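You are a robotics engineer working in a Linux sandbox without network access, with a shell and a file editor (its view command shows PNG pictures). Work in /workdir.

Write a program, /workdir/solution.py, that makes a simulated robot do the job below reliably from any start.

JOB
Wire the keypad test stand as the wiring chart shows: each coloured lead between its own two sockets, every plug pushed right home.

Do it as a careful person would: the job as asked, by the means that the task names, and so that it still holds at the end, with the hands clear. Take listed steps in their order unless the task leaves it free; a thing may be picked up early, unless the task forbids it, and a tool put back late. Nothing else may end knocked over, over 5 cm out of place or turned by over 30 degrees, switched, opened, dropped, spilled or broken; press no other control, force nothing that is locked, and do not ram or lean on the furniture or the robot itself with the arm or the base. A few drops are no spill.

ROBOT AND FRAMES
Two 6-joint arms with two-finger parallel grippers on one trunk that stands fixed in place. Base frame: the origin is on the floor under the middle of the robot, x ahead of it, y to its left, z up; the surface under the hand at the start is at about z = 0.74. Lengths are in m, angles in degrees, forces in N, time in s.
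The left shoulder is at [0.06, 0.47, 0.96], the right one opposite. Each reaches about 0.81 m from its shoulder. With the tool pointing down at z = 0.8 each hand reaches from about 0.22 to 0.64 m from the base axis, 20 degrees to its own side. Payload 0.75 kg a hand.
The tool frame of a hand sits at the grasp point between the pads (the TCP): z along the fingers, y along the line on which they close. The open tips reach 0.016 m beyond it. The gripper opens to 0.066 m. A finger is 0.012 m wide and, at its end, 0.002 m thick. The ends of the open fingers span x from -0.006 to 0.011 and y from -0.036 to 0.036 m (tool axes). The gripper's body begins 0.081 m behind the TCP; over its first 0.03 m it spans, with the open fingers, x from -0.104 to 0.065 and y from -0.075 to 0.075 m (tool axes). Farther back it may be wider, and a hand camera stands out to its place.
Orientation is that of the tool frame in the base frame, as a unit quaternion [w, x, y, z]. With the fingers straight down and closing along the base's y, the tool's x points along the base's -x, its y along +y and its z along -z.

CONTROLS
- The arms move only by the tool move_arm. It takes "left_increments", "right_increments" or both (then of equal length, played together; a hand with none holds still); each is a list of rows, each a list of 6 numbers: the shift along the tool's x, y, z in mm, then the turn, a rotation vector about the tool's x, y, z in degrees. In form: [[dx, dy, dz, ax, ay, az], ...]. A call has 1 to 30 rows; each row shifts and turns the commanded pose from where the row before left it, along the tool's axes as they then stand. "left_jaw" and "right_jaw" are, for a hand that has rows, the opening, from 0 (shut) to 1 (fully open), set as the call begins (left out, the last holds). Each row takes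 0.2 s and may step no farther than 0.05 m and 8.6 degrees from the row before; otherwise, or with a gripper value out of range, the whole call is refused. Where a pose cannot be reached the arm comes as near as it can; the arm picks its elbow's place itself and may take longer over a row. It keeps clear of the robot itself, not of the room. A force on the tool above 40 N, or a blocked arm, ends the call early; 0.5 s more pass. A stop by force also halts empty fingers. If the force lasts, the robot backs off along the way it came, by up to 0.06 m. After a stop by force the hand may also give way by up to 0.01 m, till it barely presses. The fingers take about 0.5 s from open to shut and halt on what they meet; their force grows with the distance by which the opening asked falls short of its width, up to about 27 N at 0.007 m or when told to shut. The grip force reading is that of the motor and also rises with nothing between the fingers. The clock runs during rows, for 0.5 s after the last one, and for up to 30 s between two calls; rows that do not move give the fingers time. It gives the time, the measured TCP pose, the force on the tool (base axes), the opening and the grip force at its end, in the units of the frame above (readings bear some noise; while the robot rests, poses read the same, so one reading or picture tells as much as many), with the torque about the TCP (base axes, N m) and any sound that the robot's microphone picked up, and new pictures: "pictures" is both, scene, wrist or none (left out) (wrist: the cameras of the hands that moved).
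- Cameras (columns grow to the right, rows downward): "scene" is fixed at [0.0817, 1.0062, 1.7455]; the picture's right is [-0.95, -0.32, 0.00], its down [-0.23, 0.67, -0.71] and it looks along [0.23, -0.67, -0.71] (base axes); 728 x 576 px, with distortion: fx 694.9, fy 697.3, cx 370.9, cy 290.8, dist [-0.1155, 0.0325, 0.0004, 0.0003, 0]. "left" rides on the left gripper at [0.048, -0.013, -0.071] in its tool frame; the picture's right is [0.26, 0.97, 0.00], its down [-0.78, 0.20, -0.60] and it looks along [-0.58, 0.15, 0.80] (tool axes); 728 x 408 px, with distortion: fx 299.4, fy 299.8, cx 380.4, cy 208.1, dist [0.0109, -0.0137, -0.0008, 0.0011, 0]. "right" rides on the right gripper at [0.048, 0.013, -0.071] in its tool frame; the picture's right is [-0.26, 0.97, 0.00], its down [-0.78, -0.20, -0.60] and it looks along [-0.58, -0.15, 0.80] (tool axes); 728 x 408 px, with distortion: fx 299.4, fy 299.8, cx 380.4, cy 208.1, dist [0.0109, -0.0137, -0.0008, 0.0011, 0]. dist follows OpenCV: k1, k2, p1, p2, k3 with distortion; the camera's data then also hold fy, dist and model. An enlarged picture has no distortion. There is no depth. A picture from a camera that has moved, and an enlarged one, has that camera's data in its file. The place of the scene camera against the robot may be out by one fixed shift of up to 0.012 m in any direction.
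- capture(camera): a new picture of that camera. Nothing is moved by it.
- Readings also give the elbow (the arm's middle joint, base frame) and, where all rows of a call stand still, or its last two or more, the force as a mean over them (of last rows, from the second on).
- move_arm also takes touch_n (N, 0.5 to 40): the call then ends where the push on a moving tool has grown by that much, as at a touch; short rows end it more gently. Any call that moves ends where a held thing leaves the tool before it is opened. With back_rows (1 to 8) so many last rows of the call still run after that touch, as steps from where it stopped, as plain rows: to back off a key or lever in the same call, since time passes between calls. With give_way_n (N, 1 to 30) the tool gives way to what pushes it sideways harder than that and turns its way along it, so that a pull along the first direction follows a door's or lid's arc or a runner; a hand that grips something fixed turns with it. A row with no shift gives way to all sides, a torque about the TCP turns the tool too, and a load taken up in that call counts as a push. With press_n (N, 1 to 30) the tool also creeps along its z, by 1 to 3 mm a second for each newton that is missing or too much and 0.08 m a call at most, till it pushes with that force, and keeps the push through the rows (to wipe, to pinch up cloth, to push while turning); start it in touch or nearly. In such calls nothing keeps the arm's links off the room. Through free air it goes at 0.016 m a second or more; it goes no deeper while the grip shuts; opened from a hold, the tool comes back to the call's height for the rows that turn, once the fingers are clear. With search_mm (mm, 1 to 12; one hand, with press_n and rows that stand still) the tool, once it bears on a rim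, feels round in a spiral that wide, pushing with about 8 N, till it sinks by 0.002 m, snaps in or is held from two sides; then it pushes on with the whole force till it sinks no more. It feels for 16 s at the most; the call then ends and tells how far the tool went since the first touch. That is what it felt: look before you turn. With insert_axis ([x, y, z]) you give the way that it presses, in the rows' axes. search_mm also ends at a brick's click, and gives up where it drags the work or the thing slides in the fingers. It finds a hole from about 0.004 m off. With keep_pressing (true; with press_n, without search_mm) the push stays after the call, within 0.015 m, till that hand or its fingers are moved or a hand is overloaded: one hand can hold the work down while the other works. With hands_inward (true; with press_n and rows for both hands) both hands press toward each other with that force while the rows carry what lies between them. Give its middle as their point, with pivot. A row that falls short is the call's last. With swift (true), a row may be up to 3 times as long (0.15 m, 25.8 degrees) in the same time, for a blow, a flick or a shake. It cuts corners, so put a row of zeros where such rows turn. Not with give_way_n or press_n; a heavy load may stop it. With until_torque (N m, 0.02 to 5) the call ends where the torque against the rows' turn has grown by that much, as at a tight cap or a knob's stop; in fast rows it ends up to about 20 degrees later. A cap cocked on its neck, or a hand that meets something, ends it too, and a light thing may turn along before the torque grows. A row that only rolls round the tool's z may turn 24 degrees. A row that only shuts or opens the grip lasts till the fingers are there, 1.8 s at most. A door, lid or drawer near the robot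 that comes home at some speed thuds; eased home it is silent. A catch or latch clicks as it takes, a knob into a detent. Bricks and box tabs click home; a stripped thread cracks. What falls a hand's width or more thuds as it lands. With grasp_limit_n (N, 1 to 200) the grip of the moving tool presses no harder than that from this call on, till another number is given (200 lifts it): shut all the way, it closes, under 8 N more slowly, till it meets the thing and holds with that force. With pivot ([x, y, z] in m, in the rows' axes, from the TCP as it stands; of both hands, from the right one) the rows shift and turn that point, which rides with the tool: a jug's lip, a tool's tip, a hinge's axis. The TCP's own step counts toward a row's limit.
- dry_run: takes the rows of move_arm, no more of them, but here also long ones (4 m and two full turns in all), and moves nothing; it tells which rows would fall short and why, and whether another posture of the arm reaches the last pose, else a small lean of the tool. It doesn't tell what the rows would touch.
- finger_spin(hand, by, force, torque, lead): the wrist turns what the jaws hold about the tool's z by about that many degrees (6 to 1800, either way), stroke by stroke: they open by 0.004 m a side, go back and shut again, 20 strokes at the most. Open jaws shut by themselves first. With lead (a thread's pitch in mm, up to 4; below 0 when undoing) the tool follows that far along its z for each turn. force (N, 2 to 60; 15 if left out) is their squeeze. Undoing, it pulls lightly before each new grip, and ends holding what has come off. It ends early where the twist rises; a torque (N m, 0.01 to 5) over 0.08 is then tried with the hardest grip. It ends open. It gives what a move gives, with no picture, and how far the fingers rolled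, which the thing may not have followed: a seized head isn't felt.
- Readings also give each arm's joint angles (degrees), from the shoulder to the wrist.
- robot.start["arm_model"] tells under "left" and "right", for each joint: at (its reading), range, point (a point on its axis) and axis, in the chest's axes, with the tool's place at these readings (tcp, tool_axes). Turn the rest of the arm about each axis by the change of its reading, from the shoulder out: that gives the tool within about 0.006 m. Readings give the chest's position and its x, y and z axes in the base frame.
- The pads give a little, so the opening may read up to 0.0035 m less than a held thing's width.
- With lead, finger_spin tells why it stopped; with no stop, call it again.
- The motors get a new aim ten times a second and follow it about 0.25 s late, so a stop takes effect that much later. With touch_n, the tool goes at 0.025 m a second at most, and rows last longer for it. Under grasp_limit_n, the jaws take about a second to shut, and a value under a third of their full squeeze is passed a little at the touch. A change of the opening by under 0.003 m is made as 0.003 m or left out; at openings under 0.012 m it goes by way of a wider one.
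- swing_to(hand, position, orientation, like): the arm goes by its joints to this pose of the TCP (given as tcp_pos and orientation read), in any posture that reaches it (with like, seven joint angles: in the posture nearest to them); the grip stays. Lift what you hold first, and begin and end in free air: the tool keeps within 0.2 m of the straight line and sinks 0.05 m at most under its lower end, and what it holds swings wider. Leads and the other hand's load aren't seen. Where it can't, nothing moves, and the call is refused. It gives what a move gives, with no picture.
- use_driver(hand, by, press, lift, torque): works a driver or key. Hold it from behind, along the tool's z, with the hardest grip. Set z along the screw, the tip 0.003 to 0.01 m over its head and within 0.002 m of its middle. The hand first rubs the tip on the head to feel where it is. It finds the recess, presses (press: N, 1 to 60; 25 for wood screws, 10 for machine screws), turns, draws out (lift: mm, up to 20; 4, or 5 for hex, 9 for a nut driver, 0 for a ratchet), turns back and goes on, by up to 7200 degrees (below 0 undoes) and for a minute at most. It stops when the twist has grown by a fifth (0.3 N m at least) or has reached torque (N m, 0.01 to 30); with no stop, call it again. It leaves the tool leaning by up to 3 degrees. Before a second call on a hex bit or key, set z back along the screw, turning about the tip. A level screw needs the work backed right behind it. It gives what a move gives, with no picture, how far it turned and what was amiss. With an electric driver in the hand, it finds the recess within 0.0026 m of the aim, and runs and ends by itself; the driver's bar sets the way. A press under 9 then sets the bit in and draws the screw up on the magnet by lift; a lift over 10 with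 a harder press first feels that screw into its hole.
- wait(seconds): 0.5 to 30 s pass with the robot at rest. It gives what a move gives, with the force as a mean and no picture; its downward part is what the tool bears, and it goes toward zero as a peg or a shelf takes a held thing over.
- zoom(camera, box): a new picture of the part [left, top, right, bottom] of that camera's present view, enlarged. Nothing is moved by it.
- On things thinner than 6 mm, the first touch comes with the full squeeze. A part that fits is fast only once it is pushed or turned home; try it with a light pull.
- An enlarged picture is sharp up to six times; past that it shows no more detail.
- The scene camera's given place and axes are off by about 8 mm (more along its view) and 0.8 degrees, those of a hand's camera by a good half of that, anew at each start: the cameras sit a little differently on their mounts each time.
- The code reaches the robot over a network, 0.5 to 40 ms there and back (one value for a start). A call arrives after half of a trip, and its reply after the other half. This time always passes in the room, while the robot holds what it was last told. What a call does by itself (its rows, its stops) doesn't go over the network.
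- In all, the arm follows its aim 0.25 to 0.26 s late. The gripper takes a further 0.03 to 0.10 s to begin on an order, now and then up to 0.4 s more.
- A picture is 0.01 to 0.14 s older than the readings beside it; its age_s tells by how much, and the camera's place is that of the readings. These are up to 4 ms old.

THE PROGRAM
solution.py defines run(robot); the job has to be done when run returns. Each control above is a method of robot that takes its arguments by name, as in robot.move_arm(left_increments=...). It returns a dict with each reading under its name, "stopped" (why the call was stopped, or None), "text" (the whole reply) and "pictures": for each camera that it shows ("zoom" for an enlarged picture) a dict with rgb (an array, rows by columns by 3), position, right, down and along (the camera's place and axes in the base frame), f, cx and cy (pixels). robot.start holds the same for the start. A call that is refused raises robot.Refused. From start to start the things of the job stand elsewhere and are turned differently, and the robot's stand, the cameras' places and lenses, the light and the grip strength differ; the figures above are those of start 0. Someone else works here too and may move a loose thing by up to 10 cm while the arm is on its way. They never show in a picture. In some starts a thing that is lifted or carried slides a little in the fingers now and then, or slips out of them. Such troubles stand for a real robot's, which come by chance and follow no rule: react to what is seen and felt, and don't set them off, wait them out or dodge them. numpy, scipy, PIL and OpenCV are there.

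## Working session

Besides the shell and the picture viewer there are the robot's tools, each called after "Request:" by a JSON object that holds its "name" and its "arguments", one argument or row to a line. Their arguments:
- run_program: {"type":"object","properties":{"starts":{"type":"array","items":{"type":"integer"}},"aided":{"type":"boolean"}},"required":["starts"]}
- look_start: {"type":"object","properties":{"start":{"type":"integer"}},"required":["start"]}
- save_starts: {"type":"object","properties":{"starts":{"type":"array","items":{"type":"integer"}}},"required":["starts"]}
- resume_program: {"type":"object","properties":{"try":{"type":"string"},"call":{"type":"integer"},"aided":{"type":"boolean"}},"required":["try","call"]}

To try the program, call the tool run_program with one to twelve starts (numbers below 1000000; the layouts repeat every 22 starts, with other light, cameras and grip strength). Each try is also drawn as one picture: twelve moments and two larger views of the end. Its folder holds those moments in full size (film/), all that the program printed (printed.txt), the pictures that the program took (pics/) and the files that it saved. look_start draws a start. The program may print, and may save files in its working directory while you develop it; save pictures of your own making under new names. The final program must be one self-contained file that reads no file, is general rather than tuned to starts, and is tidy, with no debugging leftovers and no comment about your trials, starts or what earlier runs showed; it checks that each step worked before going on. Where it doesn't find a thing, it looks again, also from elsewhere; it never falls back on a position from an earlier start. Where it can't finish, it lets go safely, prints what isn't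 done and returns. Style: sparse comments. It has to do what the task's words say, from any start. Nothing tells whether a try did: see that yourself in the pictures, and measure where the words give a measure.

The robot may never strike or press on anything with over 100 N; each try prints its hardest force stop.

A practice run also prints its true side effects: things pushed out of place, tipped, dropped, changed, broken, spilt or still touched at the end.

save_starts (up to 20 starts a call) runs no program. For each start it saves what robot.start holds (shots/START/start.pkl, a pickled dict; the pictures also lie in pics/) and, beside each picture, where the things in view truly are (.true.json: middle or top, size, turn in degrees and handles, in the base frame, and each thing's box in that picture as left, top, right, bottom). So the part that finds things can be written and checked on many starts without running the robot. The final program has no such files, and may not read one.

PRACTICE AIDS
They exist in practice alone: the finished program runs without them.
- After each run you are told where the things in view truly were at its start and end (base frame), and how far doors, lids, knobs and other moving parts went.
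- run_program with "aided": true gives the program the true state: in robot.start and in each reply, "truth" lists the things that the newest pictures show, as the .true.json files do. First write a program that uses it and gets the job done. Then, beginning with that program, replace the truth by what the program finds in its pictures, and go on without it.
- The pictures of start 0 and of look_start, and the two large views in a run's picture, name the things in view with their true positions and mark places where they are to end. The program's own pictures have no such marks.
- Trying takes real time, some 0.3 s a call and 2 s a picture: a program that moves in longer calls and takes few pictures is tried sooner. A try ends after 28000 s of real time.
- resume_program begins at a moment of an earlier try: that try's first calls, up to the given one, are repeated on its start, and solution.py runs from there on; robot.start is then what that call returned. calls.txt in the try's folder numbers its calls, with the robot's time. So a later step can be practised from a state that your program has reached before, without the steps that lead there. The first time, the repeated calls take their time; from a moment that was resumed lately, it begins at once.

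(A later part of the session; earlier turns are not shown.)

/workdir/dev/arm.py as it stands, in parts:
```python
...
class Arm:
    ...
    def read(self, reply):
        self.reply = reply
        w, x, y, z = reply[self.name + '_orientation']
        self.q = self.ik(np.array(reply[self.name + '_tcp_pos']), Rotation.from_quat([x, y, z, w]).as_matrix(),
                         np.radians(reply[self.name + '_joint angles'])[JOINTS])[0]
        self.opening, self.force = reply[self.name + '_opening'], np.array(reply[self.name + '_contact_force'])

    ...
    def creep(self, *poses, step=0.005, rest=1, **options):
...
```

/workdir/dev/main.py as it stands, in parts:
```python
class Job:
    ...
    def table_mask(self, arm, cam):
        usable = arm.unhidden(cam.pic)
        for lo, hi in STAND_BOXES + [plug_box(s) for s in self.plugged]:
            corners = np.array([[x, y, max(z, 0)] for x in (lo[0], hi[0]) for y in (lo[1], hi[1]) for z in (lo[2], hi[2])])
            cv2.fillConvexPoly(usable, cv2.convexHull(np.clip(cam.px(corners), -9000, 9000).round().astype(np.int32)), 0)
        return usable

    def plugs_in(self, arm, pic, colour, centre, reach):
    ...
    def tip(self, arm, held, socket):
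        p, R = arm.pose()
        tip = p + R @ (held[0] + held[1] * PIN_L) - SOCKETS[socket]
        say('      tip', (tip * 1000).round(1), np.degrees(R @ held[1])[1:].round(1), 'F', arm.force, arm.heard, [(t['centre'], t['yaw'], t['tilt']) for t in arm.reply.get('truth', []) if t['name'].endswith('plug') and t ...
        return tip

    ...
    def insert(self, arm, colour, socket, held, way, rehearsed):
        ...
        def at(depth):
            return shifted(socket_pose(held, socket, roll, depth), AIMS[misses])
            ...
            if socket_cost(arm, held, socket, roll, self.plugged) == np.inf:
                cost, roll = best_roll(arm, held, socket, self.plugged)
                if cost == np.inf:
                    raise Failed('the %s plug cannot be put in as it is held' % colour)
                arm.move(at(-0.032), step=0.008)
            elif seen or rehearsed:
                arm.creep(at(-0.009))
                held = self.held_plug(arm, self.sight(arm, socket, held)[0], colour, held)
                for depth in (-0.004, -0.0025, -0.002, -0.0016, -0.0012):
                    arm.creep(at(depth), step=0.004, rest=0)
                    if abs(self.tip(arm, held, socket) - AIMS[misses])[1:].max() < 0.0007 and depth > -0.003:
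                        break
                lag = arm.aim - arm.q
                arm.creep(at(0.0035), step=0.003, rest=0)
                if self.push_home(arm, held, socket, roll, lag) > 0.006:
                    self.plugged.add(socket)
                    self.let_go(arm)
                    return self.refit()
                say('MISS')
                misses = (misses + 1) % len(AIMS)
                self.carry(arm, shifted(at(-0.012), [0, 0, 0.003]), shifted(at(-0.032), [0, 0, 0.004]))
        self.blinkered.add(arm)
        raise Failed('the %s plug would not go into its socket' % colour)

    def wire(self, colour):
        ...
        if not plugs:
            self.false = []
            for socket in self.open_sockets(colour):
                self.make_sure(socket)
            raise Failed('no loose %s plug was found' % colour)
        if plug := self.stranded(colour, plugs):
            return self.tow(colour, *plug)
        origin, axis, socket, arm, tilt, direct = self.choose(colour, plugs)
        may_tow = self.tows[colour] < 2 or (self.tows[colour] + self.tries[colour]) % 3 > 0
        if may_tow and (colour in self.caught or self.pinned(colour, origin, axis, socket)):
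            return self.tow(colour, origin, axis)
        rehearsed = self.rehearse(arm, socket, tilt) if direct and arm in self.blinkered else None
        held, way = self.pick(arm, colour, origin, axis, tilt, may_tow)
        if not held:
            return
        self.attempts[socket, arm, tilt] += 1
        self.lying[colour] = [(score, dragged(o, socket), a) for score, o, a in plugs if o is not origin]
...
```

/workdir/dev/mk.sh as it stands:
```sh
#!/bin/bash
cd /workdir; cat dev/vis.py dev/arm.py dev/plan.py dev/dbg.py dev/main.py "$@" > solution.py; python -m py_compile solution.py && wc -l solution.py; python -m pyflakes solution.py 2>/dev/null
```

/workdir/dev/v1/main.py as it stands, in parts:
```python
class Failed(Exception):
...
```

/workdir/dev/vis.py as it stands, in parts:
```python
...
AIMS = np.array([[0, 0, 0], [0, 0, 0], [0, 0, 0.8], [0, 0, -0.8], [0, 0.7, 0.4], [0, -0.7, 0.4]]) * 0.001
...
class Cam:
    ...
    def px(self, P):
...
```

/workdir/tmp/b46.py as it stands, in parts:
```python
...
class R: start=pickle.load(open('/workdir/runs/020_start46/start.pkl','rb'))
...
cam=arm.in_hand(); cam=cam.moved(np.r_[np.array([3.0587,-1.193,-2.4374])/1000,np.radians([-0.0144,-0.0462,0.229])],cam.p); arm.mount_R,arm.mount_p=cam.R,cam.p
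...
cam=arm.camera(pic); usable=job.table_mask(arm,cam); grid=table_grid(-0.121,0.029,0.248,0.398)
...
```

View /workdir/tmp/o.png

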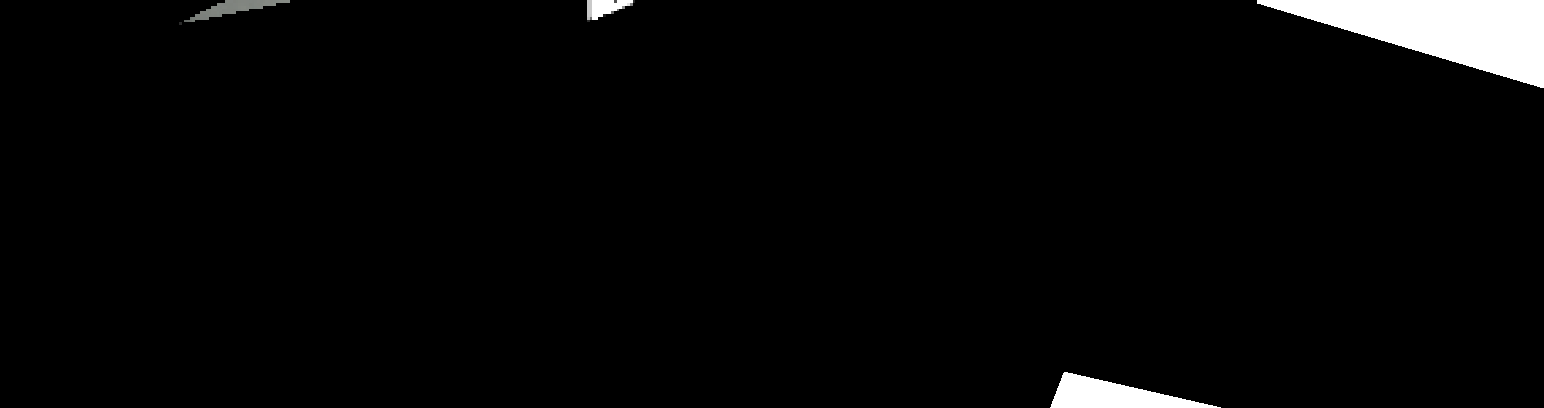

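```bash
cd /workdir && python - <<'E'
p='dev/main.py'; s=open(p).read()
old=s[s.index("            corners = np.array([[x, y, max(z, 0)]"):s.index("        return usable\n")]
new="""            points = np.array([*product(np.linspace(lo[0], hi[0], 4), np.linspace(lo[1], hi[1], 13), (max(lo[2], 0), hi[2]))])
            ahead = points[(points - cam.p) @ cam.R[:, 2] > 0.03]
            if len(ahead):
                cv2.fillConvexPoly(usable, cv2.convexHull(cam.px(ahead).round().astype(np.int32)), 0)
"""
s=s.replace(old,new)
s=s.replace("may_tow = self.tows[colour] < 2 or","may_tow = self.tows[colour] < 4 or")
old=s[s.index("                for depth in (-0.004, -0.0025"):s.index("                lag = arm.aim - arm.q\n                arm.creep(at(0.0035)")]
new="""                for depth in (-0.004, -0.0025, -0.002, -0.0016, -0.0012):
                    arm.creep(at(depth), step=0.004, rest=0)
                    off = abs(self.tip(arm, held, socket) - AIMS[misses])[1:].max()
                    if off < 0.0007 and depth > -0.003:
                        break
                if off > 0.005:
                    raise Failed('the %s plug is held back from its socket' % colour)
"""
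s=s.replace(old,new)
open(p,'w').write(s)
E
python tmp/b46.py; python - <<'E'
import glob,re,numpy as np
# final alignment error before the push, over earlier runs
v=[]
for f in glob.glob('/workdir/runs/0[12][0-9]_*/say.txt'):
    L=[l for l in open(f).read().split('\n') if l.startswith(('      tip','   push','   first'))]
    for i,l in enumerate(L):
        if l.startswith('   push 5 0 0') and i>2 and L[i-2].startswith('      tip'):
            t=[float(x) for x in re.findall(r'-?\d+\.?\d*',L[i-2].split(']')[0])]
            if t[0]<3: v.append(max(abs(t[1]),abs(t[2])))
print(len(v),np.percentile(v,[50,90,99,100]),sorted(v)[-8:])
E
```

```text
[(1.208254098892212, array([-0.061 ,  0.326 ,  0.0065]), array([0.9659, 0.2588, 0.    ]))] [True]
143.0
Fit(count=np.int64(175), share=np.float64(0.9510869565217391), origin=array([-0.0455,  0.331 ,  0.006 ]), axis=array([0.9776, 0.2075, 0.0359]))
533 [0.5   1.5   3.572 6.   ] [3.2, 3.3, 3.7, 4.0, 4.1, 4.7, 5.5, 6.0]
```

View /workdir/tmp/o.png

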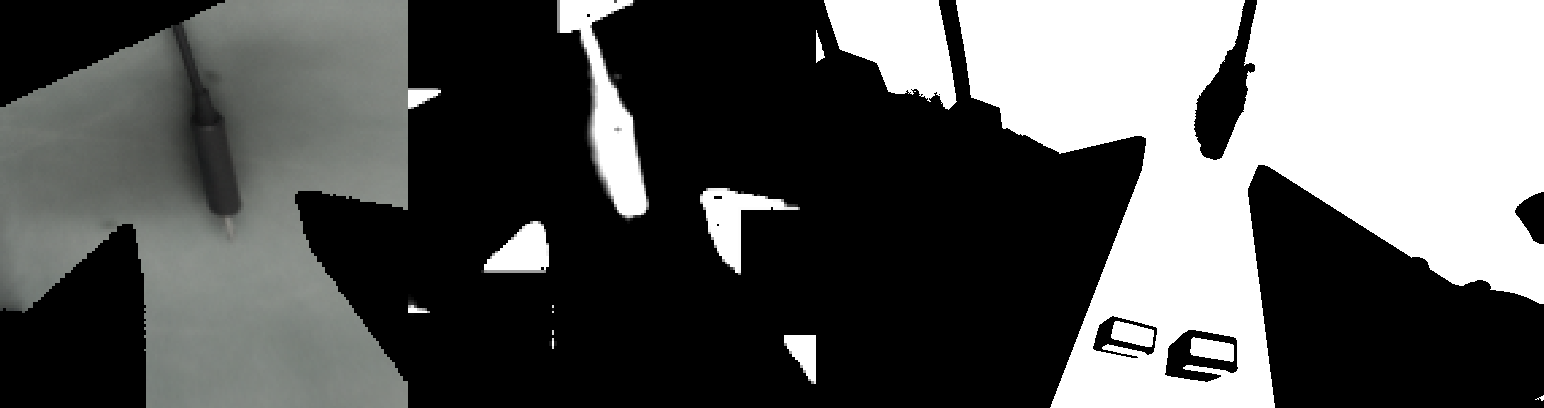

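```bash
cd /workdir && bash dev/mk.sh && mkdir -p dev/v7 && cp dev/{vis,arm,plan,dbg,main}.py dev/v7/ && cat tmp/sum.py
```

```text
1608 solution.py
```

Request:
{"name": "run_program", "arguments": {
  "starts": [64,65,66,67,68,69,70,71,72,73,74,75]
}}

```text
start 64: the program ran to its end; ended at 367 s after 299 calls; force stops 0; side effects: none; picture: runs/033_start64/film.png
truly, at the start (base frame, m): black test lead middle [0.307, 0.374, 0.743]; black plug middle [0.42, 0.39, 0.746], turned -105.0 degrees; black plug middle [0.396, 0.303, 0.746], turned -105.0 degrees; red test lead middle [0.264, 0.13, 0.743]; red plug middle [0.378, 0.135, 0.746], turned -111.0 degrees; red plug middle [0.346, 0.05, 0.747], turned -111.0 degrees; green test lead middle [0.343, 0.028, 0.743]; green plug middle [0.444, 0.081, 0.746], turned -86.0 degrees; green plug middle [0.45, -0.008, 0.746], turned -86.0 degrees; yellow test lead middle [0.327, -0.135, 0.743]; yellow plug middle [0.423, -0.083, 0.746], turned -80.0 degrees; yellow plug middle [0.439, -0.172, 0.746], turned -80.0 degrees; blue test lead middle [0.251, -0.219, 0.742]; blue plug middle [0.359, -0.182, 0.746], turned -95.0 degrees; blue plug middle [0.352, -0.272, 0.746], turned -95.0 degrees
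truly, at the end (base frame, m): black test lead middle [0.401, 0.13, 0.768]; black plug middle [0.49, 0.035, 0.776], turned -90.0 degrees; black plug middle [0.49, 0.225, 0.776], turned -89.0 degrees; red test lead middle [0.391, 0.194, 0.757]; red plug middle [0.49, 0.267, 0.776], turned -90.0 degrees; red plug middle [0.49, 0.119, 0.776], turned -90.0 degrees; green test lead middle [0.391, 0.117, 0.762]; green plug middle [0.49, 0.183, 0.776], turned -90.0 degrees; green plug middle [0.49, 0.077, 0.776], turned -90.0 degrees; yellow test lead middle [0.387, -0.075, 0.761]; yellow plug middle [0.49, -0.049, 0.776], turned -90.0 degrees; yellow plug middle [0.49, -0.113, 0.776], turned -90.0 degrees; blue test lead middle [0.391, -0.078, 0.758]; blue plug middle [0.49, -0.007, 0.776], turned -89.0 degrees; blue plug middle [0.49, -0.155, 0.776], turned -90.0 degrees; red test weight middle [0.33, 0.525, 0.748], turned -90.0 degrees

start 65: the program ran to its end; ended at 375 s after 298 calls; force stops 0; side effects: none; picture: runs/033_start65/film.png
truly, at the start (base frame, m): black test lead middle [0.303, 0.342, 0.743]; black plug middle [0.411, 0.375, 0.746], turned -96.0 degrees; black plug middle [0.402, 0.286, 0.746], turned -96.0 degrees; red test lead middle [0.35, 0.272, 0.744]; red plug middle [0.452, 0.322, 0.746], turned -87.0 degrees; red plug middle [0.457, 0.232, 0.746], turned -87.0 degrees; green test lead middle [0.345, 0.133, 0.743]; green plug middle [0.455, 0.161, 0.746], turned -99.0 degrees; green plug middle [0.441, 0.072, 0.746], turned -99.0 degrees; yellow test lead middle [0.263, -0.005, 0.743]; yellow plug middle [0.363, 0.049, 0.746], turned -85.0 degrees; yellow plug middle [0.372, -0.04, 0.746], turned -85.0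 degrees; blue test lead middle [0.295, -0.197, 0.743]; blue plug middle [0.395, -0.143, 0.746], turned -85.0 degrees; blue plug middle [0.404, -0.232, 0.746], turned -85.0 degrees
truly, at the end (base frame, m): black test lead middle [0.402, 0.238, 0.759]; black plug middle [0.49, 0.325, 0.776], turned -90.0 degrees; black plug middle [0.49, 0.135, 0.776], turned -90.0 degrees; red test lead middle [0.397, 0.273, 0.758]; red plug middle [0.49, 0.367, 0.776], turned -90.0 degrees; red plug middle [0.49, 0.219, 0.776], turned -90.0 degrees; green test lead middle [0.391, 0.212, 0.76]; green plug middle [0.49, 0.283, 0.776], turned -89.0 degrees; green plug middle [0.49, 0.177, 0.776], turned -90.0 degrees; yellow test lead middle [0.387, 0.022, 0.759]; yellow plug middle [0.49, 0.051, 0.776], turned -90.0 degrees; yellow plug middle [0.49, -0.013, 0.776], turned -90.0 degrees; blue test lead middle [0.439, 0.058, 0.771]; blue plug middle [0.49, -0.055, 0.776], turned -91.0 degrees; blue plug middle [0.49, 0.093, 0.776], turned -91.0 degrees; tissue box middle [0.66, -0.52, 1.067], turned -87.0 degrees

start 66: the program ran to its end; ended at 365 s after 301 calls; force stops 0; side effects: none; picture: runs/033_start66/film.png
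truly, at the start (base frame, m): black test lead middle [0.446, 0.431, 0.743]; black plug middle [0.536, 0.5, 0.746], turned -76.0 degrees; black plug middle [0.558, 0.413, 0.746], turned -76.0 degrees; red test lead middle [0.321, 0.253, 0.743]; red plug middle [0.435, 0.259, 0.746], turned -110.0 degrees; red plug middle [0.403, 0.174, 0.746], turned -110.0 degrees; green test lead middle [0.33, 0.057, 0.743]; green plug middle [0.433, 0.106, 0.746], turned -88.0 degrees; green plug middle [0.437, 0.016, 0.746], turned -88.0 degrees; yellow test lead middle [0.33, -0.1, 0.744]; yellow plug middle [0.417, -0.028, 0.746], turned -71.0 degrees; yellow plug middle [0.443, -0.108, 0.747], turned -74.0 degrees; blue test lead middle [0.38, -0.187, 0.743]; blue plug middle [0.494, -0.193, 0.746], turned -116.0 degrees; blue plug middle [0.454, -0.273, 0.746], turned -115.0 degrees
truly, at the end (base frame, m): black test lead middle [0.403, 0.187, 0.768]; black plug middle [0.49, 0.085, 0.776], turned -91.0 degrees; black plug middle [0.49, 0.275, 0.776], turned -90.0 degrees; red test lead middle [0.391, 0.242, 0.758]; red plug middle [0.49, 0.317, 0.776], turned -90.0 degrees; red plug middle [0.49, 0.169, 0.776], turned -90.0 degrees; green test lead middle [0.389, 0.171, 0.758]; green plug middle [0.49, 0.233, 0.776], turned -90.0 degrees; green plug middle [0.49, 0.127, 0.776], turned -90.0 degrees; yellow test lead middle [0.387, -0.033, 0.758]; yellow plug middle [0.49, 0.001, 0.776], turned -90.0 degrees; yellow plug middle [0.49, -0.063, 0.776], turned -90.0 degrees; blue test lead middle [0.39, -0.032, 0.763]; blue plug middle [0.49, 0.043, 0.776], turned -89.0 degrees; blue plug middle [0.49, -0.105, 0.776], turned -90.0 degrees; blue test weight middle [0.41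, 0.61, 0.75], turned -90.0 degrees

start 67: the program ran to its end; ended at 361 s after 295 calls; force stops 0; side effects: none; picture: runs/033_start67/film.png
truly, at the start (base frame, m): black test lead middle [0.324, 0.364, 0.743]; black plug middle [0.406, 0.443, 0.746], turned -69.0 degrees; black plug middle [0.437, 0.359, 0.746], turned -69.0 degrees; red test lead middle [0.251, 0.085, 0.743]; red plug middle [0.307, 0.174, 0.746], turned -63.0 degrees; red plug middle [0.372, 0.105, 0.746], turned -63.0 degrees; green test lead middle [0.316, 0.086, 0.743]; green plug middle [0.426, 0.115, 0.746], turned -101.0 degrees; green plug middle [0.413, 0.025, 0.746], turned -98.0 degrees; yellow test lead middle [0.285, -0.058, 0.743]; yellow plug middle [0.392, -0.018, 0.746], turned -93.0 degrees; yellow plug middle [0.387, -0.108, 0.746], turned -93.0 degrees; blue test lead middle [0.358, -0.198, 0.743]; blue plug middle [0.472, -0.2, 0.746], turned -114.0 degrees; blue plug middle [0.435, -0.282, 0.746], turned -114.0 degrees; red test weight middle [0.33, 0.575, 0.748], turned -90.0 degrees
truly, at the end (base frame, m): black test lead middle [0.401, 0.18, 0.766]; black plug middle [0.49, 0.085, 0.775], turned -91.0 degrees; black plug middle [0.49, 0.275, 0.776], turned -89.0 degrees; red test lead middle [0.392, 0.242, 0.757]; red plug middle [0.49, 0.317, 0.776], turned -90.0 degrees; red plug middle [0.49, 0.169, 0.776], turned -90.0 degrees; green test lead middle [0.391, 0.169, 0.762]; green plug middle [0.49, 0.127, 0.776], turned -90.0 degrees; yellow test lead middle [0.387, -0.032, 0.758]; yellow plug middle [0.49, 0.001, 0.776], turned -91.0 degrees; yellow plug middle [0.49, -0.063, 0.776], turned -90.0 degrees; blue test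 lead middle [0.39, -0.032, 0.762]; blue plug middle [0.49, 0.043, 0.776], turned -89.0 degrees; blue plug middle [0.49, -0.105, 0.776], turned -90.0 degrees; red test weight middle [0.33, 0.575, 0.748], turned -90.0 degrees; blue test weight middle [0.41, 0.61, 0.75], turned -90.0 degrees

start 68: the program ran to its end; ended at 369 s after 300 calls; force stops 0; side effects: none; picture: runs/033_start68/film.png
truly, at the start (base frame, m): black test lead middle [0.333, 0.387, 0.743]; black plug middle [0.446, 0.369, 0.746], turned -123.0 degrees; black plug middle [0.397, 0.293, 0.746], turned -123.0 degrees; red test lead middle [0.339, 0.226, 0.743]; red plug middle [0.452, 0.231, 0.746], turned -110.0 degrees; red plug middle [0.421, 0.147, 0.746], turned -110.0 degrees; green test lead middle [0.306, 0.082, 0.743]; green plug middle [0.419, 0.098, 0.746], turned -105.0 degrees; green plug middle [0.395, 0.011, 0.746], turned -105.0 degrees; yellow test lead middle [0.327, -0.123, 0.743]; yellow plug middle [0.435, -0.084, 0.746], turned -93.0 degrees; yellow plug middle [0.43, -0.174, 0.746], turned -93.0 degrees; blue test lead middle [0.469, -0.277, 0.743]; blue plug middle [0.582, -0.263, 0.746], turned -106.0 degrees; blue plug middle [0.557, -0.349, 0.746], turned -106.0 degrees; red test weight middle [0.33, 0.525, 0.748], turned -90.0 degrees
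truly, at the end (base frame, m): black test lead middle [0.404, 0.136, 0.768]; black plug middle [0.49, 0.035, 0.776], turned -90.0 degrees; black plug middle [0.49, 0.225, 0.776], turned -89.0 degrees; red test lead middle [0.391, 0.195, 0.758]; red plug middle [0.49, 0.267, 0.776], turned -90.0 degrees; red plug middle [0.49, 0.119, 0.776], turned -90.0 degrees; green test lead middle [0.389, 0.121, 0.757]; green plug middle [0.49, 0.183, 0.776], turned -90.0 degrees; green plug middle [0.49, 0.077, 0.776], turned -90.0 degrees; yellow test lead middle [0.387, -0.079, 0.759]; yellow plug middle [0.49, -0.049, 0.776], turned -90.0 degrees; yellow plug middle [0.49, -0.113, 0.776], turned -90.0 degrees; blue test lead middle [0.39, -0.08, 0.762]; blue plug middle [0.49, -0.007, 0.776], turned -90.0 degrees; blue plug middle [0.49, -0.155, 0.776], turned -89.0 degrees; blue test weight middle [0.41, 0.56, 0.75], turned -90.0 degrees

start 69: the program ran to its end; ended at 547 s after 393 calls; force stops 0; side effects: none; picture: runs/033_start69/film.png
truly, at the start (base frame, m): black test lead middle [0.275, 0.316, 0.741]; black plug middle [0.358, 0.394, 0.746], turned -70.0 degrees; black plug middle [0.389, 0.309, 0.747], turned -70.0 degrees; red test lead middle [0.391, 0.281, 0.743]; red plug middle [0.494, 0.329, 0.746], turned -88.0 degrees; red plug middle [0.497, 0.239, 0.746], turned -88.0 degrees; green test lead middle [0.38, 0.029, 0.743]; green plug middle [0.484, 0.075, 0.746], turned -89.0 degrees; green plug middle [0.485, -0.015, 0.746], turned -89.0 degrees; yellow test lead middle [0.285, 0.067, 0.742]; yellow plug middle [0.386, 0.121, 0.746], turned -85.0 degrees; yellow plug middle [0.393, 0.031, 0.747], turned -85.0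 degrees; blue test lead middle [0.296, -0.133, 0.742]; blue plug middle [0.405, -0.103, 0.746], turned -98.0 degrees; blue plug middle [0.393, -0.192, 0.746], turned -98.0 degrees
truly, at the end (base frame, m): black test lead middle [0.453, 0.246, 0.773]; black plug middle [0.54, 0.325, 0.776], turned -90.0 degrees; black plug middle [0.54, 0.135, 0.776], turned -91.0 degrees; red test lead middle [0.442, 0.295, 0.757]; red plug middle [0.54, 0.367, 0.776], turned -90.0 degrees; red plug middle [0.54, 0.219, 0.776], turned -90.0 degrees; green test lead middle [0.465, 0.254, 0.76]; green plug middle [0.54, 0.177, 0.776], turned -91.0 degrees; green plug middle [0.54, 0.283, 0.776], turned -90.0 degrees; yellow test lead middle [0.437, 0.022, 0.759]; yellow plug middle [0.54, 0.051, 0.776], turned -90.0 degrees; yellow plug middle [0.54, -0.012, 0.776], turned -91.0 degrees; blue test lead middle [0.494, 0.058, 0.771]; blue plug middle [0.54, -0.055, 0.776], turned -90.0 degrees; blue plug middle [0.54, 0.093, 0.776], turned -90.0 degrees

start 70: the program ran to its end; ended at 397 s after 323 calls; force stops 0; side effects: none; picture: runs/033_start70/film.png
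truly, at the start (base frame, m): black test lead middle [0.37, 0.462, 0.743]; black plug middle [0.46, 0.532, 0.746], turned -76.0 degrees; black plug middle [0.482, 0.445, 0.746], turned -76.0 degrees; red test lead middle [0.309, 0.192, 0.744]; red plug middle [0.411, 0.241, 0.746], turned -88.0 degrees; red plug middle [0.416, 0.151, 0.746], turned -88.0 degrees; green test lead middle [0.318, 0.142, 0.743]; green plug middle [0.414, 0.204, 0.746], turned -80.0 degrees; green plug middle [0.429, 0.115, 0.746], turned -80.0 degrees; yellow test lead middle [0.272, 0.024, 0.743]; yellow plug middle [0.376, 0.071, 0.746], turned -89.0 degrees; yellow plug middle [0.378, -0.019, 0.746], turned -89.0 degrees; blue test lead middle [0.351, -0.256, 0.743]; blue plug middle [0.417, -0.163, 0.746], turned -59.0 degrees; blue plug middle [0.464, -0.24, 0.746], turned -59.0 degrees; red test weight middle [0.33, 0.625, 0.748], turned -90.0 degrees
truly, at the end (base frame, m): black test lead middle [0.404, 0.235, 0.769]; black plug middle [0.49, 0.135, 0.776], turned -90.0 degrees; black plug middle [0.49, 0.325, 0.776], turned -90.0 degrees; red test lead middle [0.391, 0.291, 0.758]; red plug middle [0.49, 0.367, 0.776], turned -90.0 degrees; red plug middle [0.49, 0.219, 0.776], turned -90.0 degrees; green test lead middle [0.389, 0.22, 0.758]; green plug middle [0.49, 0.283, 0.776], turned -90.0 degrees; green plug middle [0.49, 0.177, 0.776], turned -90.0 degrees; yellow test lead middle [0.387, 0.021, 0.759]; yellow plug middle [0.49, 0.051, 0.776], turned -90.0 degrees; yellow plug middle [0.49, -0.013, 0.776], turned -90.0 degrees; blue test lead middle [0.457, 0.05, 0.773]; blue plug middle [0.49, -0.055, 0.776], turned -90.0 degrees; blue plug middle [0.49, 0.093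, 0.776], turned -90.0 degrees; blue test weight middle [0.41, 0.66, 0.75], turned -90.0 degrees

start 71: the program ran to its end; ended at 360 s after 308 calls; force stops 0; side effects: none; picture: runs/033_start71/film.png
truly, at the start (base frame, m): black test lead middle [0.261, 0.272, 0.743]; black plug middle [0.358, 0.331, 0.746], turned -82.0 degrees; black plug middle [0.371, 0.242, 0.746], turned -82.0 degrees; red test lead middle [0.28, 0.134, 0.744]; red plug middle [0.372, 0.202, 0.746], turned -80.0 degrees; red plug middle [0.395, 0.096, 0.746], turned -84.0 degrees; green test lead middle [0.265, 0.129, 0.743]; green plug middle [0.378, 0.141, 0.746], turned -105.0 degrees; green plug middle [0.351, 0.056, 0.746], turned -104.0 degrees; yellow test lead middle [0.282, -0.021, 0.743]; yellow plug middle [0.396, -0.026, 0.746], turned -116.0 degrees; yellow plug middle [0.357, -0.107, 0.746], turned -116.0 degrees; blue test lead middle [0.306, -0.226, 0.743]; blue plug middle [0.42, -0.22, 0.746], turned -110.0 degrees; blue plug middle [0.389, -0.304, 0.746], turned -110.0 degrees; wiring chart middle [0.729, 0.09, 0.873], turned -84.0 degrees
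truly, at the end (base frame, m): black test lead middle [0.348, 0.194, 0.764]; black plug middle [0.44, 0.275, 0.776], turned -90.0 degrees; black plug middle [0.44, 0.086, 0.776], turned -91.0 degrees; red test lead middle [0.345, 0.228, 0.759]; red plug middle [0.44, 0.317, 0.776], turned -90.0 degrees; red plug middle [0.44, 0.169, 0.776], turned -90.0 degrees; green test lead middle [0.338, 0.171, 0.76]; green plug middle [0.44, 0.233, 0.776], turned -89.0 degrees; green plug middle [0.44, 0.127, 0.776], turned -90.0 degrees; yellow test lead middle [0.337, -0.031, 0.759]; yellow plug middle [0.44, 0.002, 0.776], turned -91.0 degrees; yellow plug middle [0.44, -0.063, 0.776], turned -89.0 degrees; blue test lead middle [0.34, -0.032, 0.762]; blue plug middle [0.44, 0.043, 0.776], turned -90.0 degrees; blue plug middle [0.44, -0.105, 0.776], turned -89.0 degrees; red test weight middle [0.28, 0.575, 0.748], turned -90.0 degrees

start 72: the program ran to its end; ended at 376 s after 303 calls; force stops 0; side effects: none; picture: runs/033_start72/film.png
truly, at the start (base frame, m): black test lead middle [0.349, 0.469, 0.743]; black plug middle [0.463, 0.459, 0.746], turned -118.0 degrees; black plug middle [0.42, 0.379, 0.746], turned -118.0 degrees; red test lead middle [0.24, 0.165, 0.743]; red plug middle [0.353, 0.183, 0.747], turned -104.0 degrees; red plug middle [0.331, 0.096, 0.746], turned -104.0 degrees; green test lead middle [0.325, 0.166, 0.743]; green plug middle [0.432, 0.203, 0.746], turned -94.0 degrees; green plug middle [0.426, 0.113, 0.746], turned -94.0 degrees; yellow test lead middle [0.298, -0.106, 0.743]; yellow plug middle [0.39, -0.039, 0.746], turned -77.0 degrees; yellow plug middle [0.41, -0.127, 0.746], turned -77.0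 degrees; blue test lead middle [0.386, -0.215, 0.743]; blue plug middle [0.5, -0.229, 0.746], turned -121.0 degrees; blue plug middle [0.454, -0.307, 0.746], turned -121.0 degrees; red test weight middle [0.33, 0.575, 0.748], turned -90.0 degrees
truly, at the end (base frame, m): black test lead middle [0.405, 0.181, 0.774]; black plug middle [0.49, 0.085, 0.776], turned -91.0 degrees; black plug middle [0.49, 0.275, 0.776], turned -90.0 degrees; red test lead middle [0.391, 0.244, 0.759]; red plug middle [0.49, 0.317, 0.776], turned -90.0 degrees; red plug middle [0.49, 0.169, 0.776], turned -90.0 degrees; green test lead middle [0.388, 0.178, 0.758]; green plug middle [0.49, 0.233, 0.776], turned -91.0 degrees; green plug middle [0.49, 0.127, 0.776], turned -90.0 degrees; yellow test lead middle [0.387, -0.033, 0.758]; yellow plug middle [0.49, 0.001, 0.776], turned -90.0 degrees; yellow plug middle [0.49, -0.063, 0.776], turned -90.0 degrees; blue test lead middle [0.39, -0.032, 0.762]; blue plug middle [0.49, 0.043, 0.776], turned -90.0 degrees; blue plug middle [0.49, -0.105, 0.776], turned -90.0 degrees; red test weight middle [0.33, 0.575, 0.748], turned -90.0 degrees

start 73: the program ran to its end; ended at 370 s after 297 calls; force stops 0; side effects: none; picture: runs/033_start73/film.png
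truly, at the start (base frame, m): black test lead middle [0.412, 0.409, 0.743]; black plug middle [0.506, 0.472, 0.746], turned -79.0 degrees; black plug middle [0.523, 0.384, 0.746], turned -79.0 degrees; red test lead middle [0.323, 0.207, 0.743]; red plug middle [0.425, 0.255, 0.746], turned -88.0 degrees; red plug middle [0.428, 0.165, 0.746], turned -88.0 degrees; green test lead middle [0.315, 0.039, 0.743]; green plug middle [0.405, 0.109, 0.746], turned -75.0 degrees; green plug middle [0.428, 0.022, 0.746], turned -75.0 degrees; yellow test lead middle [0.337, -0.103, 0.743]; yellow plug middle [0.429, -0.036, 0.746], turned -77.0 degrees; yellow plug middle [0.449, -0.124, 0.746], turned -77.0 degrees; blue test lead middle [0.265, -0.162, 0.744]; blue plug middle [0.377, -0.177, 0.747], turned -120.0 degrees; blue plug middle [0.333, -0.255, 0.746], turned -123.0 degrees; red test weight middle [0.33, 0.575, 0.748], turned -90.0 degrees
truly, at the end (base frame, m): black test lead middle [0.404, 0.187, 0.768]; black plug middle [0.49, 0.085, 0.775], turned -91.0 degrees; black plug middle [0.49, 0.275, 0.776], turned -89.0 degrees; red test lead middle [0.391, 0.242, 0.757]; red plug middle [0.49, 0.317, 0.776], turned -90.0 degrees; red plug middle [0.49, 0.169, 0.776], turned -90.0 degrees; green test lead middle [0.389, 0.173, 0.758]; green plug middle [0.49, 0.233, 0.776], turned -90.0 degrees; green plug middle [0.49, 0.127, 0.776], turned -90.0 degrees; yellow test lead middle [0.387, -0.034, 0.758]; yellow plug middle [0.49, 0.001, 0.776], turned -90.0 degrees; yellow plug middle [0.49, -0.063, 0.776], turned -90.0 degrees; blue test lead middle [0.391, -0.028, 0.758]; blue plug middle [0.49, 0.043, 0.776], turned -90.0 degrees; blue plug middle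 [0.49, -0.105, 0.776], turned -90.0 degrees; red test weight middle [0.33, 0.575, 0.748], turned -90.0 degrees

start 74: the program ran to its end; ended at 409 s after 316 calls; force stops 0; side effects: none; picture: runs/033_start74/film.png
truly, at the start (base frame, m): black test lead middle [0.315, 0.432, 0.743]; black plug middle [0.429, 0.43, 0.746], turned -114.0 degrees; black plug middle [0.392, 0.348, 0.746], turned -114.0 degrees; red test lead middle [0.249, 0.137, 0.744]; red plug middle [0.319, 0.237, 0.746], turned -56.0 degrees; red plug middle [0.35, 0.155, 0.747], turned -51.0 degrees; green test lead middle [0.275, 0.044, 0.744]; green plug middle [0.37, 0.087, 0.746], turned -94.0 degrees; green plug middle [0.388, 0.003, 0.746], turned -91.0 degrees; yellow test lead middle [0.272, -0.145, 0.743]; yellow plug middle [0.364, -0.077, 0.746], turned -77.0 degrees; yellow plug middle [0.384, -0.165, 0.746], turned -77.0 degrees; blue test lead middle [0.419, -0.357, 0.743]; blue plug middle [0.502, -0.278, 0.746], turned -70.0 degrees; blue plug middle [0.533, -0.363, 0.746], turned -70.0 degrees; wiring chart middle [0.725, -0.007, 0.873], turned -95.0 degrees
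truly, at the end (base frame, m): black test lead middle [0.35, 0.135, 0.765]; black plug middle [0.44, 0.035, 0.776], turned -91.0 degrees; black plug middle [0.44, 0.225, 0.776], turned -89.0 degrees; red test lead middle [0.342, 0.187, 0.758]; red plug middle [0.44, 0.267, 0.776], turned -90.0 degrees; red plug middle [0.44, 0.119, 0.776], turned -90.0 degrees; green test lead middle [0.342, 0.128, 0.761]; green plug middle [0.44, 0.183, 0.776], turned -91.0 degrees; green plug middle [0.44, 0.077, 0.776], turned -90.0 degrees; yellow test lead middle [0.337, -0.081, 0.758]; yellow plug middle [0.44, -0.049, 0.776], turned -90.0 degrees; yellow plug middle [0.44, -0.113, 0.776], turned -90.0 degrees; blue test lead middle [0.34, -0.082, 0.762]; blue plug middle [0.44, -0.007, 0.776], turned -90.0 degrees; blue plug middle [0.441, -0.155, 0.776], turned -90.0 degrees; red test weight middle [0.28, 0.525, 0.748], turned -90.0 degrees

start 75: the program ran to its end; ended at 368 s after 303 calls; force stops 0; side effects: none; picture: runs/033_start75/film.png
truly, at the start (base frame, m): black test lead middle [0.306, 0.453, 0.743]; black plug middle [0.419, 0.439, 0.746], turned -120.0 degrees; black plug middle [0.373, 0.362, 0.746], turned -120.0 degrees; red test lead middle [0.325, 0.161, 0.744]; red plug middle [0.437, 0.178, 0.746], turned -104.0 degrees; red plug middle [0.415, 0.092, 0.746], turned -104.0 degrees; green test lead middle [0.339, 0.086, 0.743]; green plug middle [0.444, 0.131, 0.746], turned -91.0 degrees; green plug middle [0.443, 0.041, 0.746], turned -90.0 degrees; yellow test lead middle [0.327, -0.064, 0.743]; yellow plug middle [0.426, -0.008, 0.746], turned -84.0 degrees; yellow plug middle [0.436, -0.098, 0.746], turned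 -84.0 degrees; blue test lead middle [0.29, -0.172, 0.743]; blue plug middle [0.402, -0.193, 0.746], turned -124.0 degrees; blue plug middle [0.352, -0.268, 0.746], turned -124.0 degrees
truly, at the end (base frame, m): black test lead middle [0.4, 0.18, 0.767]; black plug middle [0.49, 0.085, 0.776], turned -90.0 degrees; black plug middle [0.49, 0.275, 0.776], turned -89.0 degrees; red test lead middle [0.391, 0.242, 0.757]; red plug middle [0.49, 0.317, 0.776], turned -90.0 degrees; red plug middle [0.49, 0.169, 0.776], turned -90.0 degrees; green test lead middle [0.391, 0.168, 0.762]; green plug middle [0.49, 0.233, 0.776], turned -90.0 degrees; green plug middle [0.49, 0.127, 0.776], turned -90.0 degrees; yellow test lead middle [0.387, -0.032, 0.758]; yellow plug middle [0.49, 0.001, 0.776], turned -91.0 degrees; yellow plug middle [0.49, -0.063, 0.776], turned -90.0 degrees; blue test lead middle [0.39, -0.031, 0.763]; blue plug middle [0.49, 0.043, 0.776], turned -89.0 degrees; blue plug middle [0.49, -0.105, 0.776], turned -89.0 degrees; blue test weight middle [0.41, 0.61, 0.75], turned -90.0 degrees
```

```bash
cd /workdir; python tmp/sum.py 033; grep -h "seated" runs/033_*/say.txt | awk '{for(i=1;i<=NF;i++) if($i=="gap") print $(i+1), $(i+2)}' | sort -n | awk '{printf "%s/%s ",$1,$2} END {print ""}'
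```

```text
033_start64 yel78/63 p19x4 | yel7/107 p26x11 | red03/168 p21x5 | red3/213 b p21x5 | gre24/258 p24x8 | gre4/309 b p24x9 | bla15/372 p19x4 | bla5/414 b p28x12 | blu69/488 b p21x5 | blu9/536 p21x5 | che/580 | DONE [0, 1, 2, 3, 4, 5, 6, 7, 8, 9] Coun 

033_start65 red03/62 p19x4 | red0/104 p22x6 | bla15/154 p21x5 | bla1/204 p21x5 | gre24/254 slide-14 p22x6 | gre4/304 p19x4 | yel78/346 p21x5 | yel8/396 p19x4 | blu69/445 b p24x9 | blu6/510 SET | blu6/527 p19x4 | che/573 | DONE [0, 1, 2, 3, 4, 5, 6, 7, 8, 9] Coun 

033_start66 X yelblu:blu | red03/63 p22x6 | red0/110 MISS p22x8 | gre24/184 p24x8 | gre4/238 p21x5 | bla15/288 p24x7 | bla5/336 p21x5 | yel78/382 p21x5 | yel7/427 b p21x5 | blu69/472 TOW | blu69/488 b p19x4 | blu9/533 p22x6 | che/583 | DONE [0, 1, 2, 3, 4, 5, 6, 7, 8, 9] Coun 

033_start67 X redgre:gre | red03/65 p24x9 | red3/123 slide14 MISS p22x9 | gre24/202 p21x5 | gre4/246 p21x5 | bla15/292 p19x4 | bla5/334 p21x5 | yel78/378 p21x5 | yel7/427 p21x5 | blu69/477 b p19x4 | blu9/523 p21x5 | che/573 | DONE [0, 1, 2, 3, 4, 5, 6, 7, 8, 9] Coun 

033_start68 yel78/59 b p24x7 | yel8/115 p19x4 | blu69/157 TOW | gre24/173 p19x4 | gre4/217 p21x5 | blu69/263 b p21x5 | blu9/315 p21x5 | red03/359 p19x4 | red3/402 p21x5 | bla15/448 p24x9 | bla5/506 MISS p15x6 | che/578 | DONE [0, 1, 2, 3, 4, 5, 6, 7, 8, 9] Coun 

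033_start69 X blared:red | X yelgre:gre | yel78/65 p22x6 | yel8/117 slide14 b p21x5 | gre24/165 TOW | gre24/188 p24x7 | gre2/240 PUTBACK !!green sits badly in fingers | gre2/275 TOW | gre2/292 p24x7 | blu69/343 b p22x6 | blu6/391 SET | blu6/408 b p21x5 | bla15/456 slide-14 MISS p24x10 | bla1/539 p22x6 | red03/587 p24x7 | red0/635 slide-07 PUTBACK !!another cord hangs on red plug | red0/660 TOW | red0/677 p21x5 | che/723 REGRIP b p21x4 | DONE [0, 1, 2, 3, 4, 5, 6, 7, 8, 9] Coun 

033_start70 X redgre:gre | yel78/62 p21x5 | yel8/112 b p21x5 | blu69/158 p21x5 | blu6/202 SET | blu6/219 MISS p24x11 | red03/308 p22x6 | red0/354 p22x6 | gre24/400 p28x12 | gre4/460 slide-28 MISS p21x8 | bla15/537 p21x5 | bla5/581 p21x5 | che/629 | DONE [0, 1, 2, 3, 4, 5, 6, 7, 8, 9] Coun 

033_start71 X redgre:gre | yel78/62 b p26x10 | yel8/123 b p21x5 | blu69/169 b p19x4 | blu9/218 p22x6 | red03/268 p28x14 | red0/336 p21x5 | bla15/383 p24x7 | bla5/431 p19x4 | gre24/477 p21x5 | gre4/521 p22x6 | che/573 REGRIP b p21x4 | DONE [0, 1, 2, 3, 4, 5, 6, 7, 8, 9] Coun 

033_start72 X redgre:gre | yel78/66 p22x6 | yel7/118 b p22x6 | blu69/167 TOW | blu69/183 b p21x5 | blu9/230 p22x6 | red03/282 p24x7 | red3/333 p24x8 | gre24/383 p21x5 | gre2/431 p24x7 | bla15/481 p26x11 | bla5/541 p21x5 | che/587 | DONE [0, 1, 2, 3, 4, 5, 6, 7, 8, 9] Coun 

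033_start73 X yelblu:yel | red03/63 p19x4 | red0/106 p21x5 | gre24/152 p19x4 | gre4/194 p21x5 | bla15/237 TOW | bla15/253 p24x8 | bla5/303 b p21x5 | blu69/354 MISS b p21x7 | blu9/430 p22x6 | yel78/482 p22x6 | yel7/528 b p21x5 | che/575 | DONE [0, 1, 2, 3, 4, 5, 6, 7, 8, 9] Coun 

033_start74 yel78/62 p21x5 | yel7/111 p19x4 | blu69/156 TOW | red03/172 p22x6 | red0/219 p24x7 | gre24/267 p21x5 | gre2/317 TOW | gre2/340 p26x11 | bla15/400 p22x6 | bla5/446 p19x4 | blu69/494 TOW | blu69/511 b p21x5 | blu9/559 p19x4 | che/600 | DONE [0, 1, 2, 3, 4, 5, 6, 7, 8, 9] Coun 

033_start75 yel78/66 p19x4 | yel7/108 p19x4 | red03/151 p19x4 | red3/193 p21x5 | gre24/237 p21x5 | gre4/281 p19x4 | bla15/326 MISS p21x8 | bla5/402 b p24x8 | blu69/454 MISS b p21x7 | blu9/536 p24x8 | che/592 | DONE [0, 1, 2, 3, 4, 5, 6, 7, 8, 9] Coun 

-3.0/0.30 -3.0/0.50 -2.8/0.21 -2.6/0.24 -2.6/0.25 -0.8/0.50 -0.6/0.41 -0.6/0.50 -0.6/0.50 -0.6/0.50 -0.6/0.50 -0.4/0.49 -0.4/0.50 -0.4/0.50 -0.4/0.50 -0.4/0.50 -0.4/0.50 -0.4/0.50 -0.4/0.50 -0.4/0.50 -0.4/0.50 -0.4/0.50 -0.4/0.50 -0.4/0.50 -0.4/0.50 -0.4/0.50 -0.4/0.50 -0.4/0.50 -0.4/0.50 -0.4/0.50 -0.4/0.50 -0.4/0.50 -0.4/0.50 -0.4/0.50 -0.4/0.50 -0.4/0.50 -0.2/0.47 -0.2/0.49 -0.2/0.49 -0.2/0.50 -0.2/0.50 -0.2/0.50 -0.2/0.50 -0.2/0.50 -0.2/0.50 -0.2/0.50 -0.2/0.50 -0.2/0.50 -0.2/0.50 -0.2/0.50 -0.2/0.50 -0.2/0.50 -0.2/0.50 -0.2/0.50 -0.2/0.50 -0.2/0.50 -0.2/0.50 -0.2/0.50 -0.2/0.50 -0.2/0.50 -0.2/0.50 -0.2/0.50 -0.2/0.50 -0.2/0.50 -0.2/0.50 -0.2/0.50 -0.2/0.50 -0.2/0.50 -0.2/0.50 -0.2/0.50 -0.2/0.50 -0.2/0.50 -0.2/0.50 0.0/0.50 0.0/0.50 0.0/0.50 0.0/0.50 0.0/0.50 0.0/0.50 0.0/0.50 0.0/0.50 0.0/0.50 0.0/0.50 0.0/0.50 0.0/0.50 0.0/0.50 0.0/0.50 0.0/0.50 0.0/0.50 0.0/0.50 0.0/0.50 0.0/0.50 0.0/0.50 0.0/0.50 0.0/0.50 0.2/0.49 0.2/0.50 0.2/0.50 0.2/0.50 0.2/0.50 0.2/0.50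 0.2/0.50 0.2/0.50 0.2/0.50 0.2/0.50 0.2/0.50 0.2/0.50 0.4/0.50 0.4/0.50 0.4/0.50 0.4/0.50 0.4/0.50 0.4/0.50 0.6/0.50 0.8/0.49 0.8/0.50 0.8/0.50 1.0/0.47 1.6/0.50 2.0/0.50 2.2/0.50 2.4/0.50 
```

```bash
cd /workdir && grep "seated" runs/033_*/say.txt | grep -E "gap (0\.[6-9]|[12]\.|-[23])" | cut -c6-200; sed -n 290,336p runs/033_start71/say.txt | grep -v "tip\b" | cut -c1-120 | tail -22;  sed -n 326,335p runs/033_start71/say.txt | cut -c1-150
```

```text
033_start64/say.txt:   seated 5 black left 20 116 0.63 [ 1.  -1.6  2.4] [ 0.995 -0.009  0.098] gap -3.0 0.50 call 288
033_start64/say.txt:   seated 1 black left 15 88 0.65 [-1.6 -2.1  5.6] [0.997 0.017 0.071] gap -2.8 0.21 call 296
033_start65/say.txt:   seated 1 black left 15 74 0.58 [-0.4 -1.9  4.7] [ 0.995 -0.003  0.1  ] gap -3.0 0.30 call 280
033_start67/say.txt:   seated 1 black left 15 94 0.64 [-1.  -1.6  4.6] [0.995 0.001 0.104] gap -2.6 0.25 call 292
033_start68/say.txt:   seated 5 black left 20 118 0.66 [ 0.9 -0.3 -2.9] [ 1.    -0.002 -0.011] gap 2.2 0.50 call 290
033_start69/say.txt:   seated 8 yellow left 25 150 0.93 [-2.5  0.9  0.4] [1.    0.    0.003] gap 0.8 0.50 call 377
033_start71/say.txt:   seated 1 black left 15 79 0.57 [ 0.1 -0.4 -0.9] [ 1.     0.011 -0.007] gap 1.0 0.47 call 277
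033_start71/say.txt:   seated 7 yellow left 20 168 0.95 [-2.  -0.8  0.6] [ 1.    -0.006 -0.004] gap 0.8 0.50 call 289
033_start72/say.txt:   seated 1 black left 15 83 0.56 [ 0.  -0.1 -1.3] [1.    0.01  0.018] gap 1.6 0.50 call 285
033_start73/say.txt:   seated 5 black left 15 127 0.72 [-0.7 -0.7 -1.6] [ 1.    -0.001 -0.023] gap 2.0 0.50 call 286
033_start73/say.txt:   seated 1 black left 15 84 0.62 [-1.4 -2.   4.9] [0.998 0.002 0.057] gap -2.6 0.24 call 294
033_start74/say.txt:   seated 5 black right 20 113 0.60 [-0.6  0.4 -1.5] [ 1.    -0.009 -0.014] gap 2.4 0.50 call 304
033_start75/say.txt:   seated 5 black left 15 137 0.73 [ 0.9 -0.5 -1.9] [ 1.    -0.011  0.005] gap 0.6 0.50 call 292
033_start75/say.txt:   seated 1 black left 15 83 0.58 [ 0.6 -0.7 -2.1] [1.    0.007 0.024] gap 0.8 0.49 call 300
left t 178.0 creep 2 mm [ 0.7 -0.7 -0.3] F [ 2.  -1.4 -1. ] open 0.0116
left t 179.3 creep 4 mm [-2.5 -0.9  1. ] F [-1.9  2.8  0.9] open 0.0116
   push 5 0 0 t 180.1 [ 0. -2.]
   push 10 0 0 t 180.8 [-1.8248 -2.7892]
   push 15 0 0 t 181.5 [-3.1474 -4.0657]
   push 19 0 -2 t 182.2 [-4.2916 -6.7536]
   push 21 0 -4 t 183.0 [-4.6722 -7.718 ]
   push 22 0 2 t 183.7 [-4.5616 -8.    ]
   push 24 0 -6 t 184.4 [-4.1474 -8.    ]
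   push 24 -4 0 t 185.2 [-4.6446 -8.    ]
   push 24 4 -2 t 185.9 [-4.9677 -8.    ]
   push 26 0 -7 t 186.6 [-5.2091 -8.    ]
   push 26 0 4 t 187.4 [-5.4376 -8.    ]
   push 28 -3 -4 t 188.1 [-6.0195 -7.8916]
  #156 move_arm ['heard: snap']
   push 28 3 -4 t 188.8 [-7.0649 -8.    ]
   push 28 0 0 t 189.7 [-5.9858 -8.    ]
   rest [ 0.0146 -0.0004  0.0011]
left t 192.4 move 6 q [ 46.  22. 105. -22.  39.  62.] mm [-1.9  3.3 -1.4] F [ 0.6 -0.1 -1.8] open 0.0246
refit [0.452  0.0888 0.7389 0.4984] [[-0.42, 0.2, -0.01, 0.41, 1.51, -1.06], [0.8, 0.06, -0.03, -0.34, -0.97, 2.08]] las

===== red [0] call 159
  #156 move_arm ['heard: snap']
   push 28 3 -4 t 188.8 [-7.0649 -8.    ]
      tip [15.   0.4  0.6] [-0.6  0.8] F [-22.3   0.8   1.5] snap []
   push 28 0 0 t 189.7 [-5.9858 -8.    ]
      tip [15.   0.3  0.9] [-0.4  0.6] F [-19.6   2.6  -4.3] snap []
      tip [14.6 -0.4  1.1] [-0.4  0.8] F [ 5.7 -4.7 -3.5] snap []
   rest [ 0.0146 -0.0004  0.0011]
left t 192.4 move 6 q [ 46.  22. 105. -22.  39.  62.] mm [-1.9  3.3 -1.4] F [ 0.6 -0.1 -1.8] open 0.0246
refit [0.452  0.0888 0.7389 0.4984] [[-0.42, 0.2, -0.01, 0.41, 1.51, -1.06], [0.8, 0.06, -0.03, -0.34, -0.97, 2.08]] last [ 1.   0.6  1.1 -0.3  0.2 -0
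```

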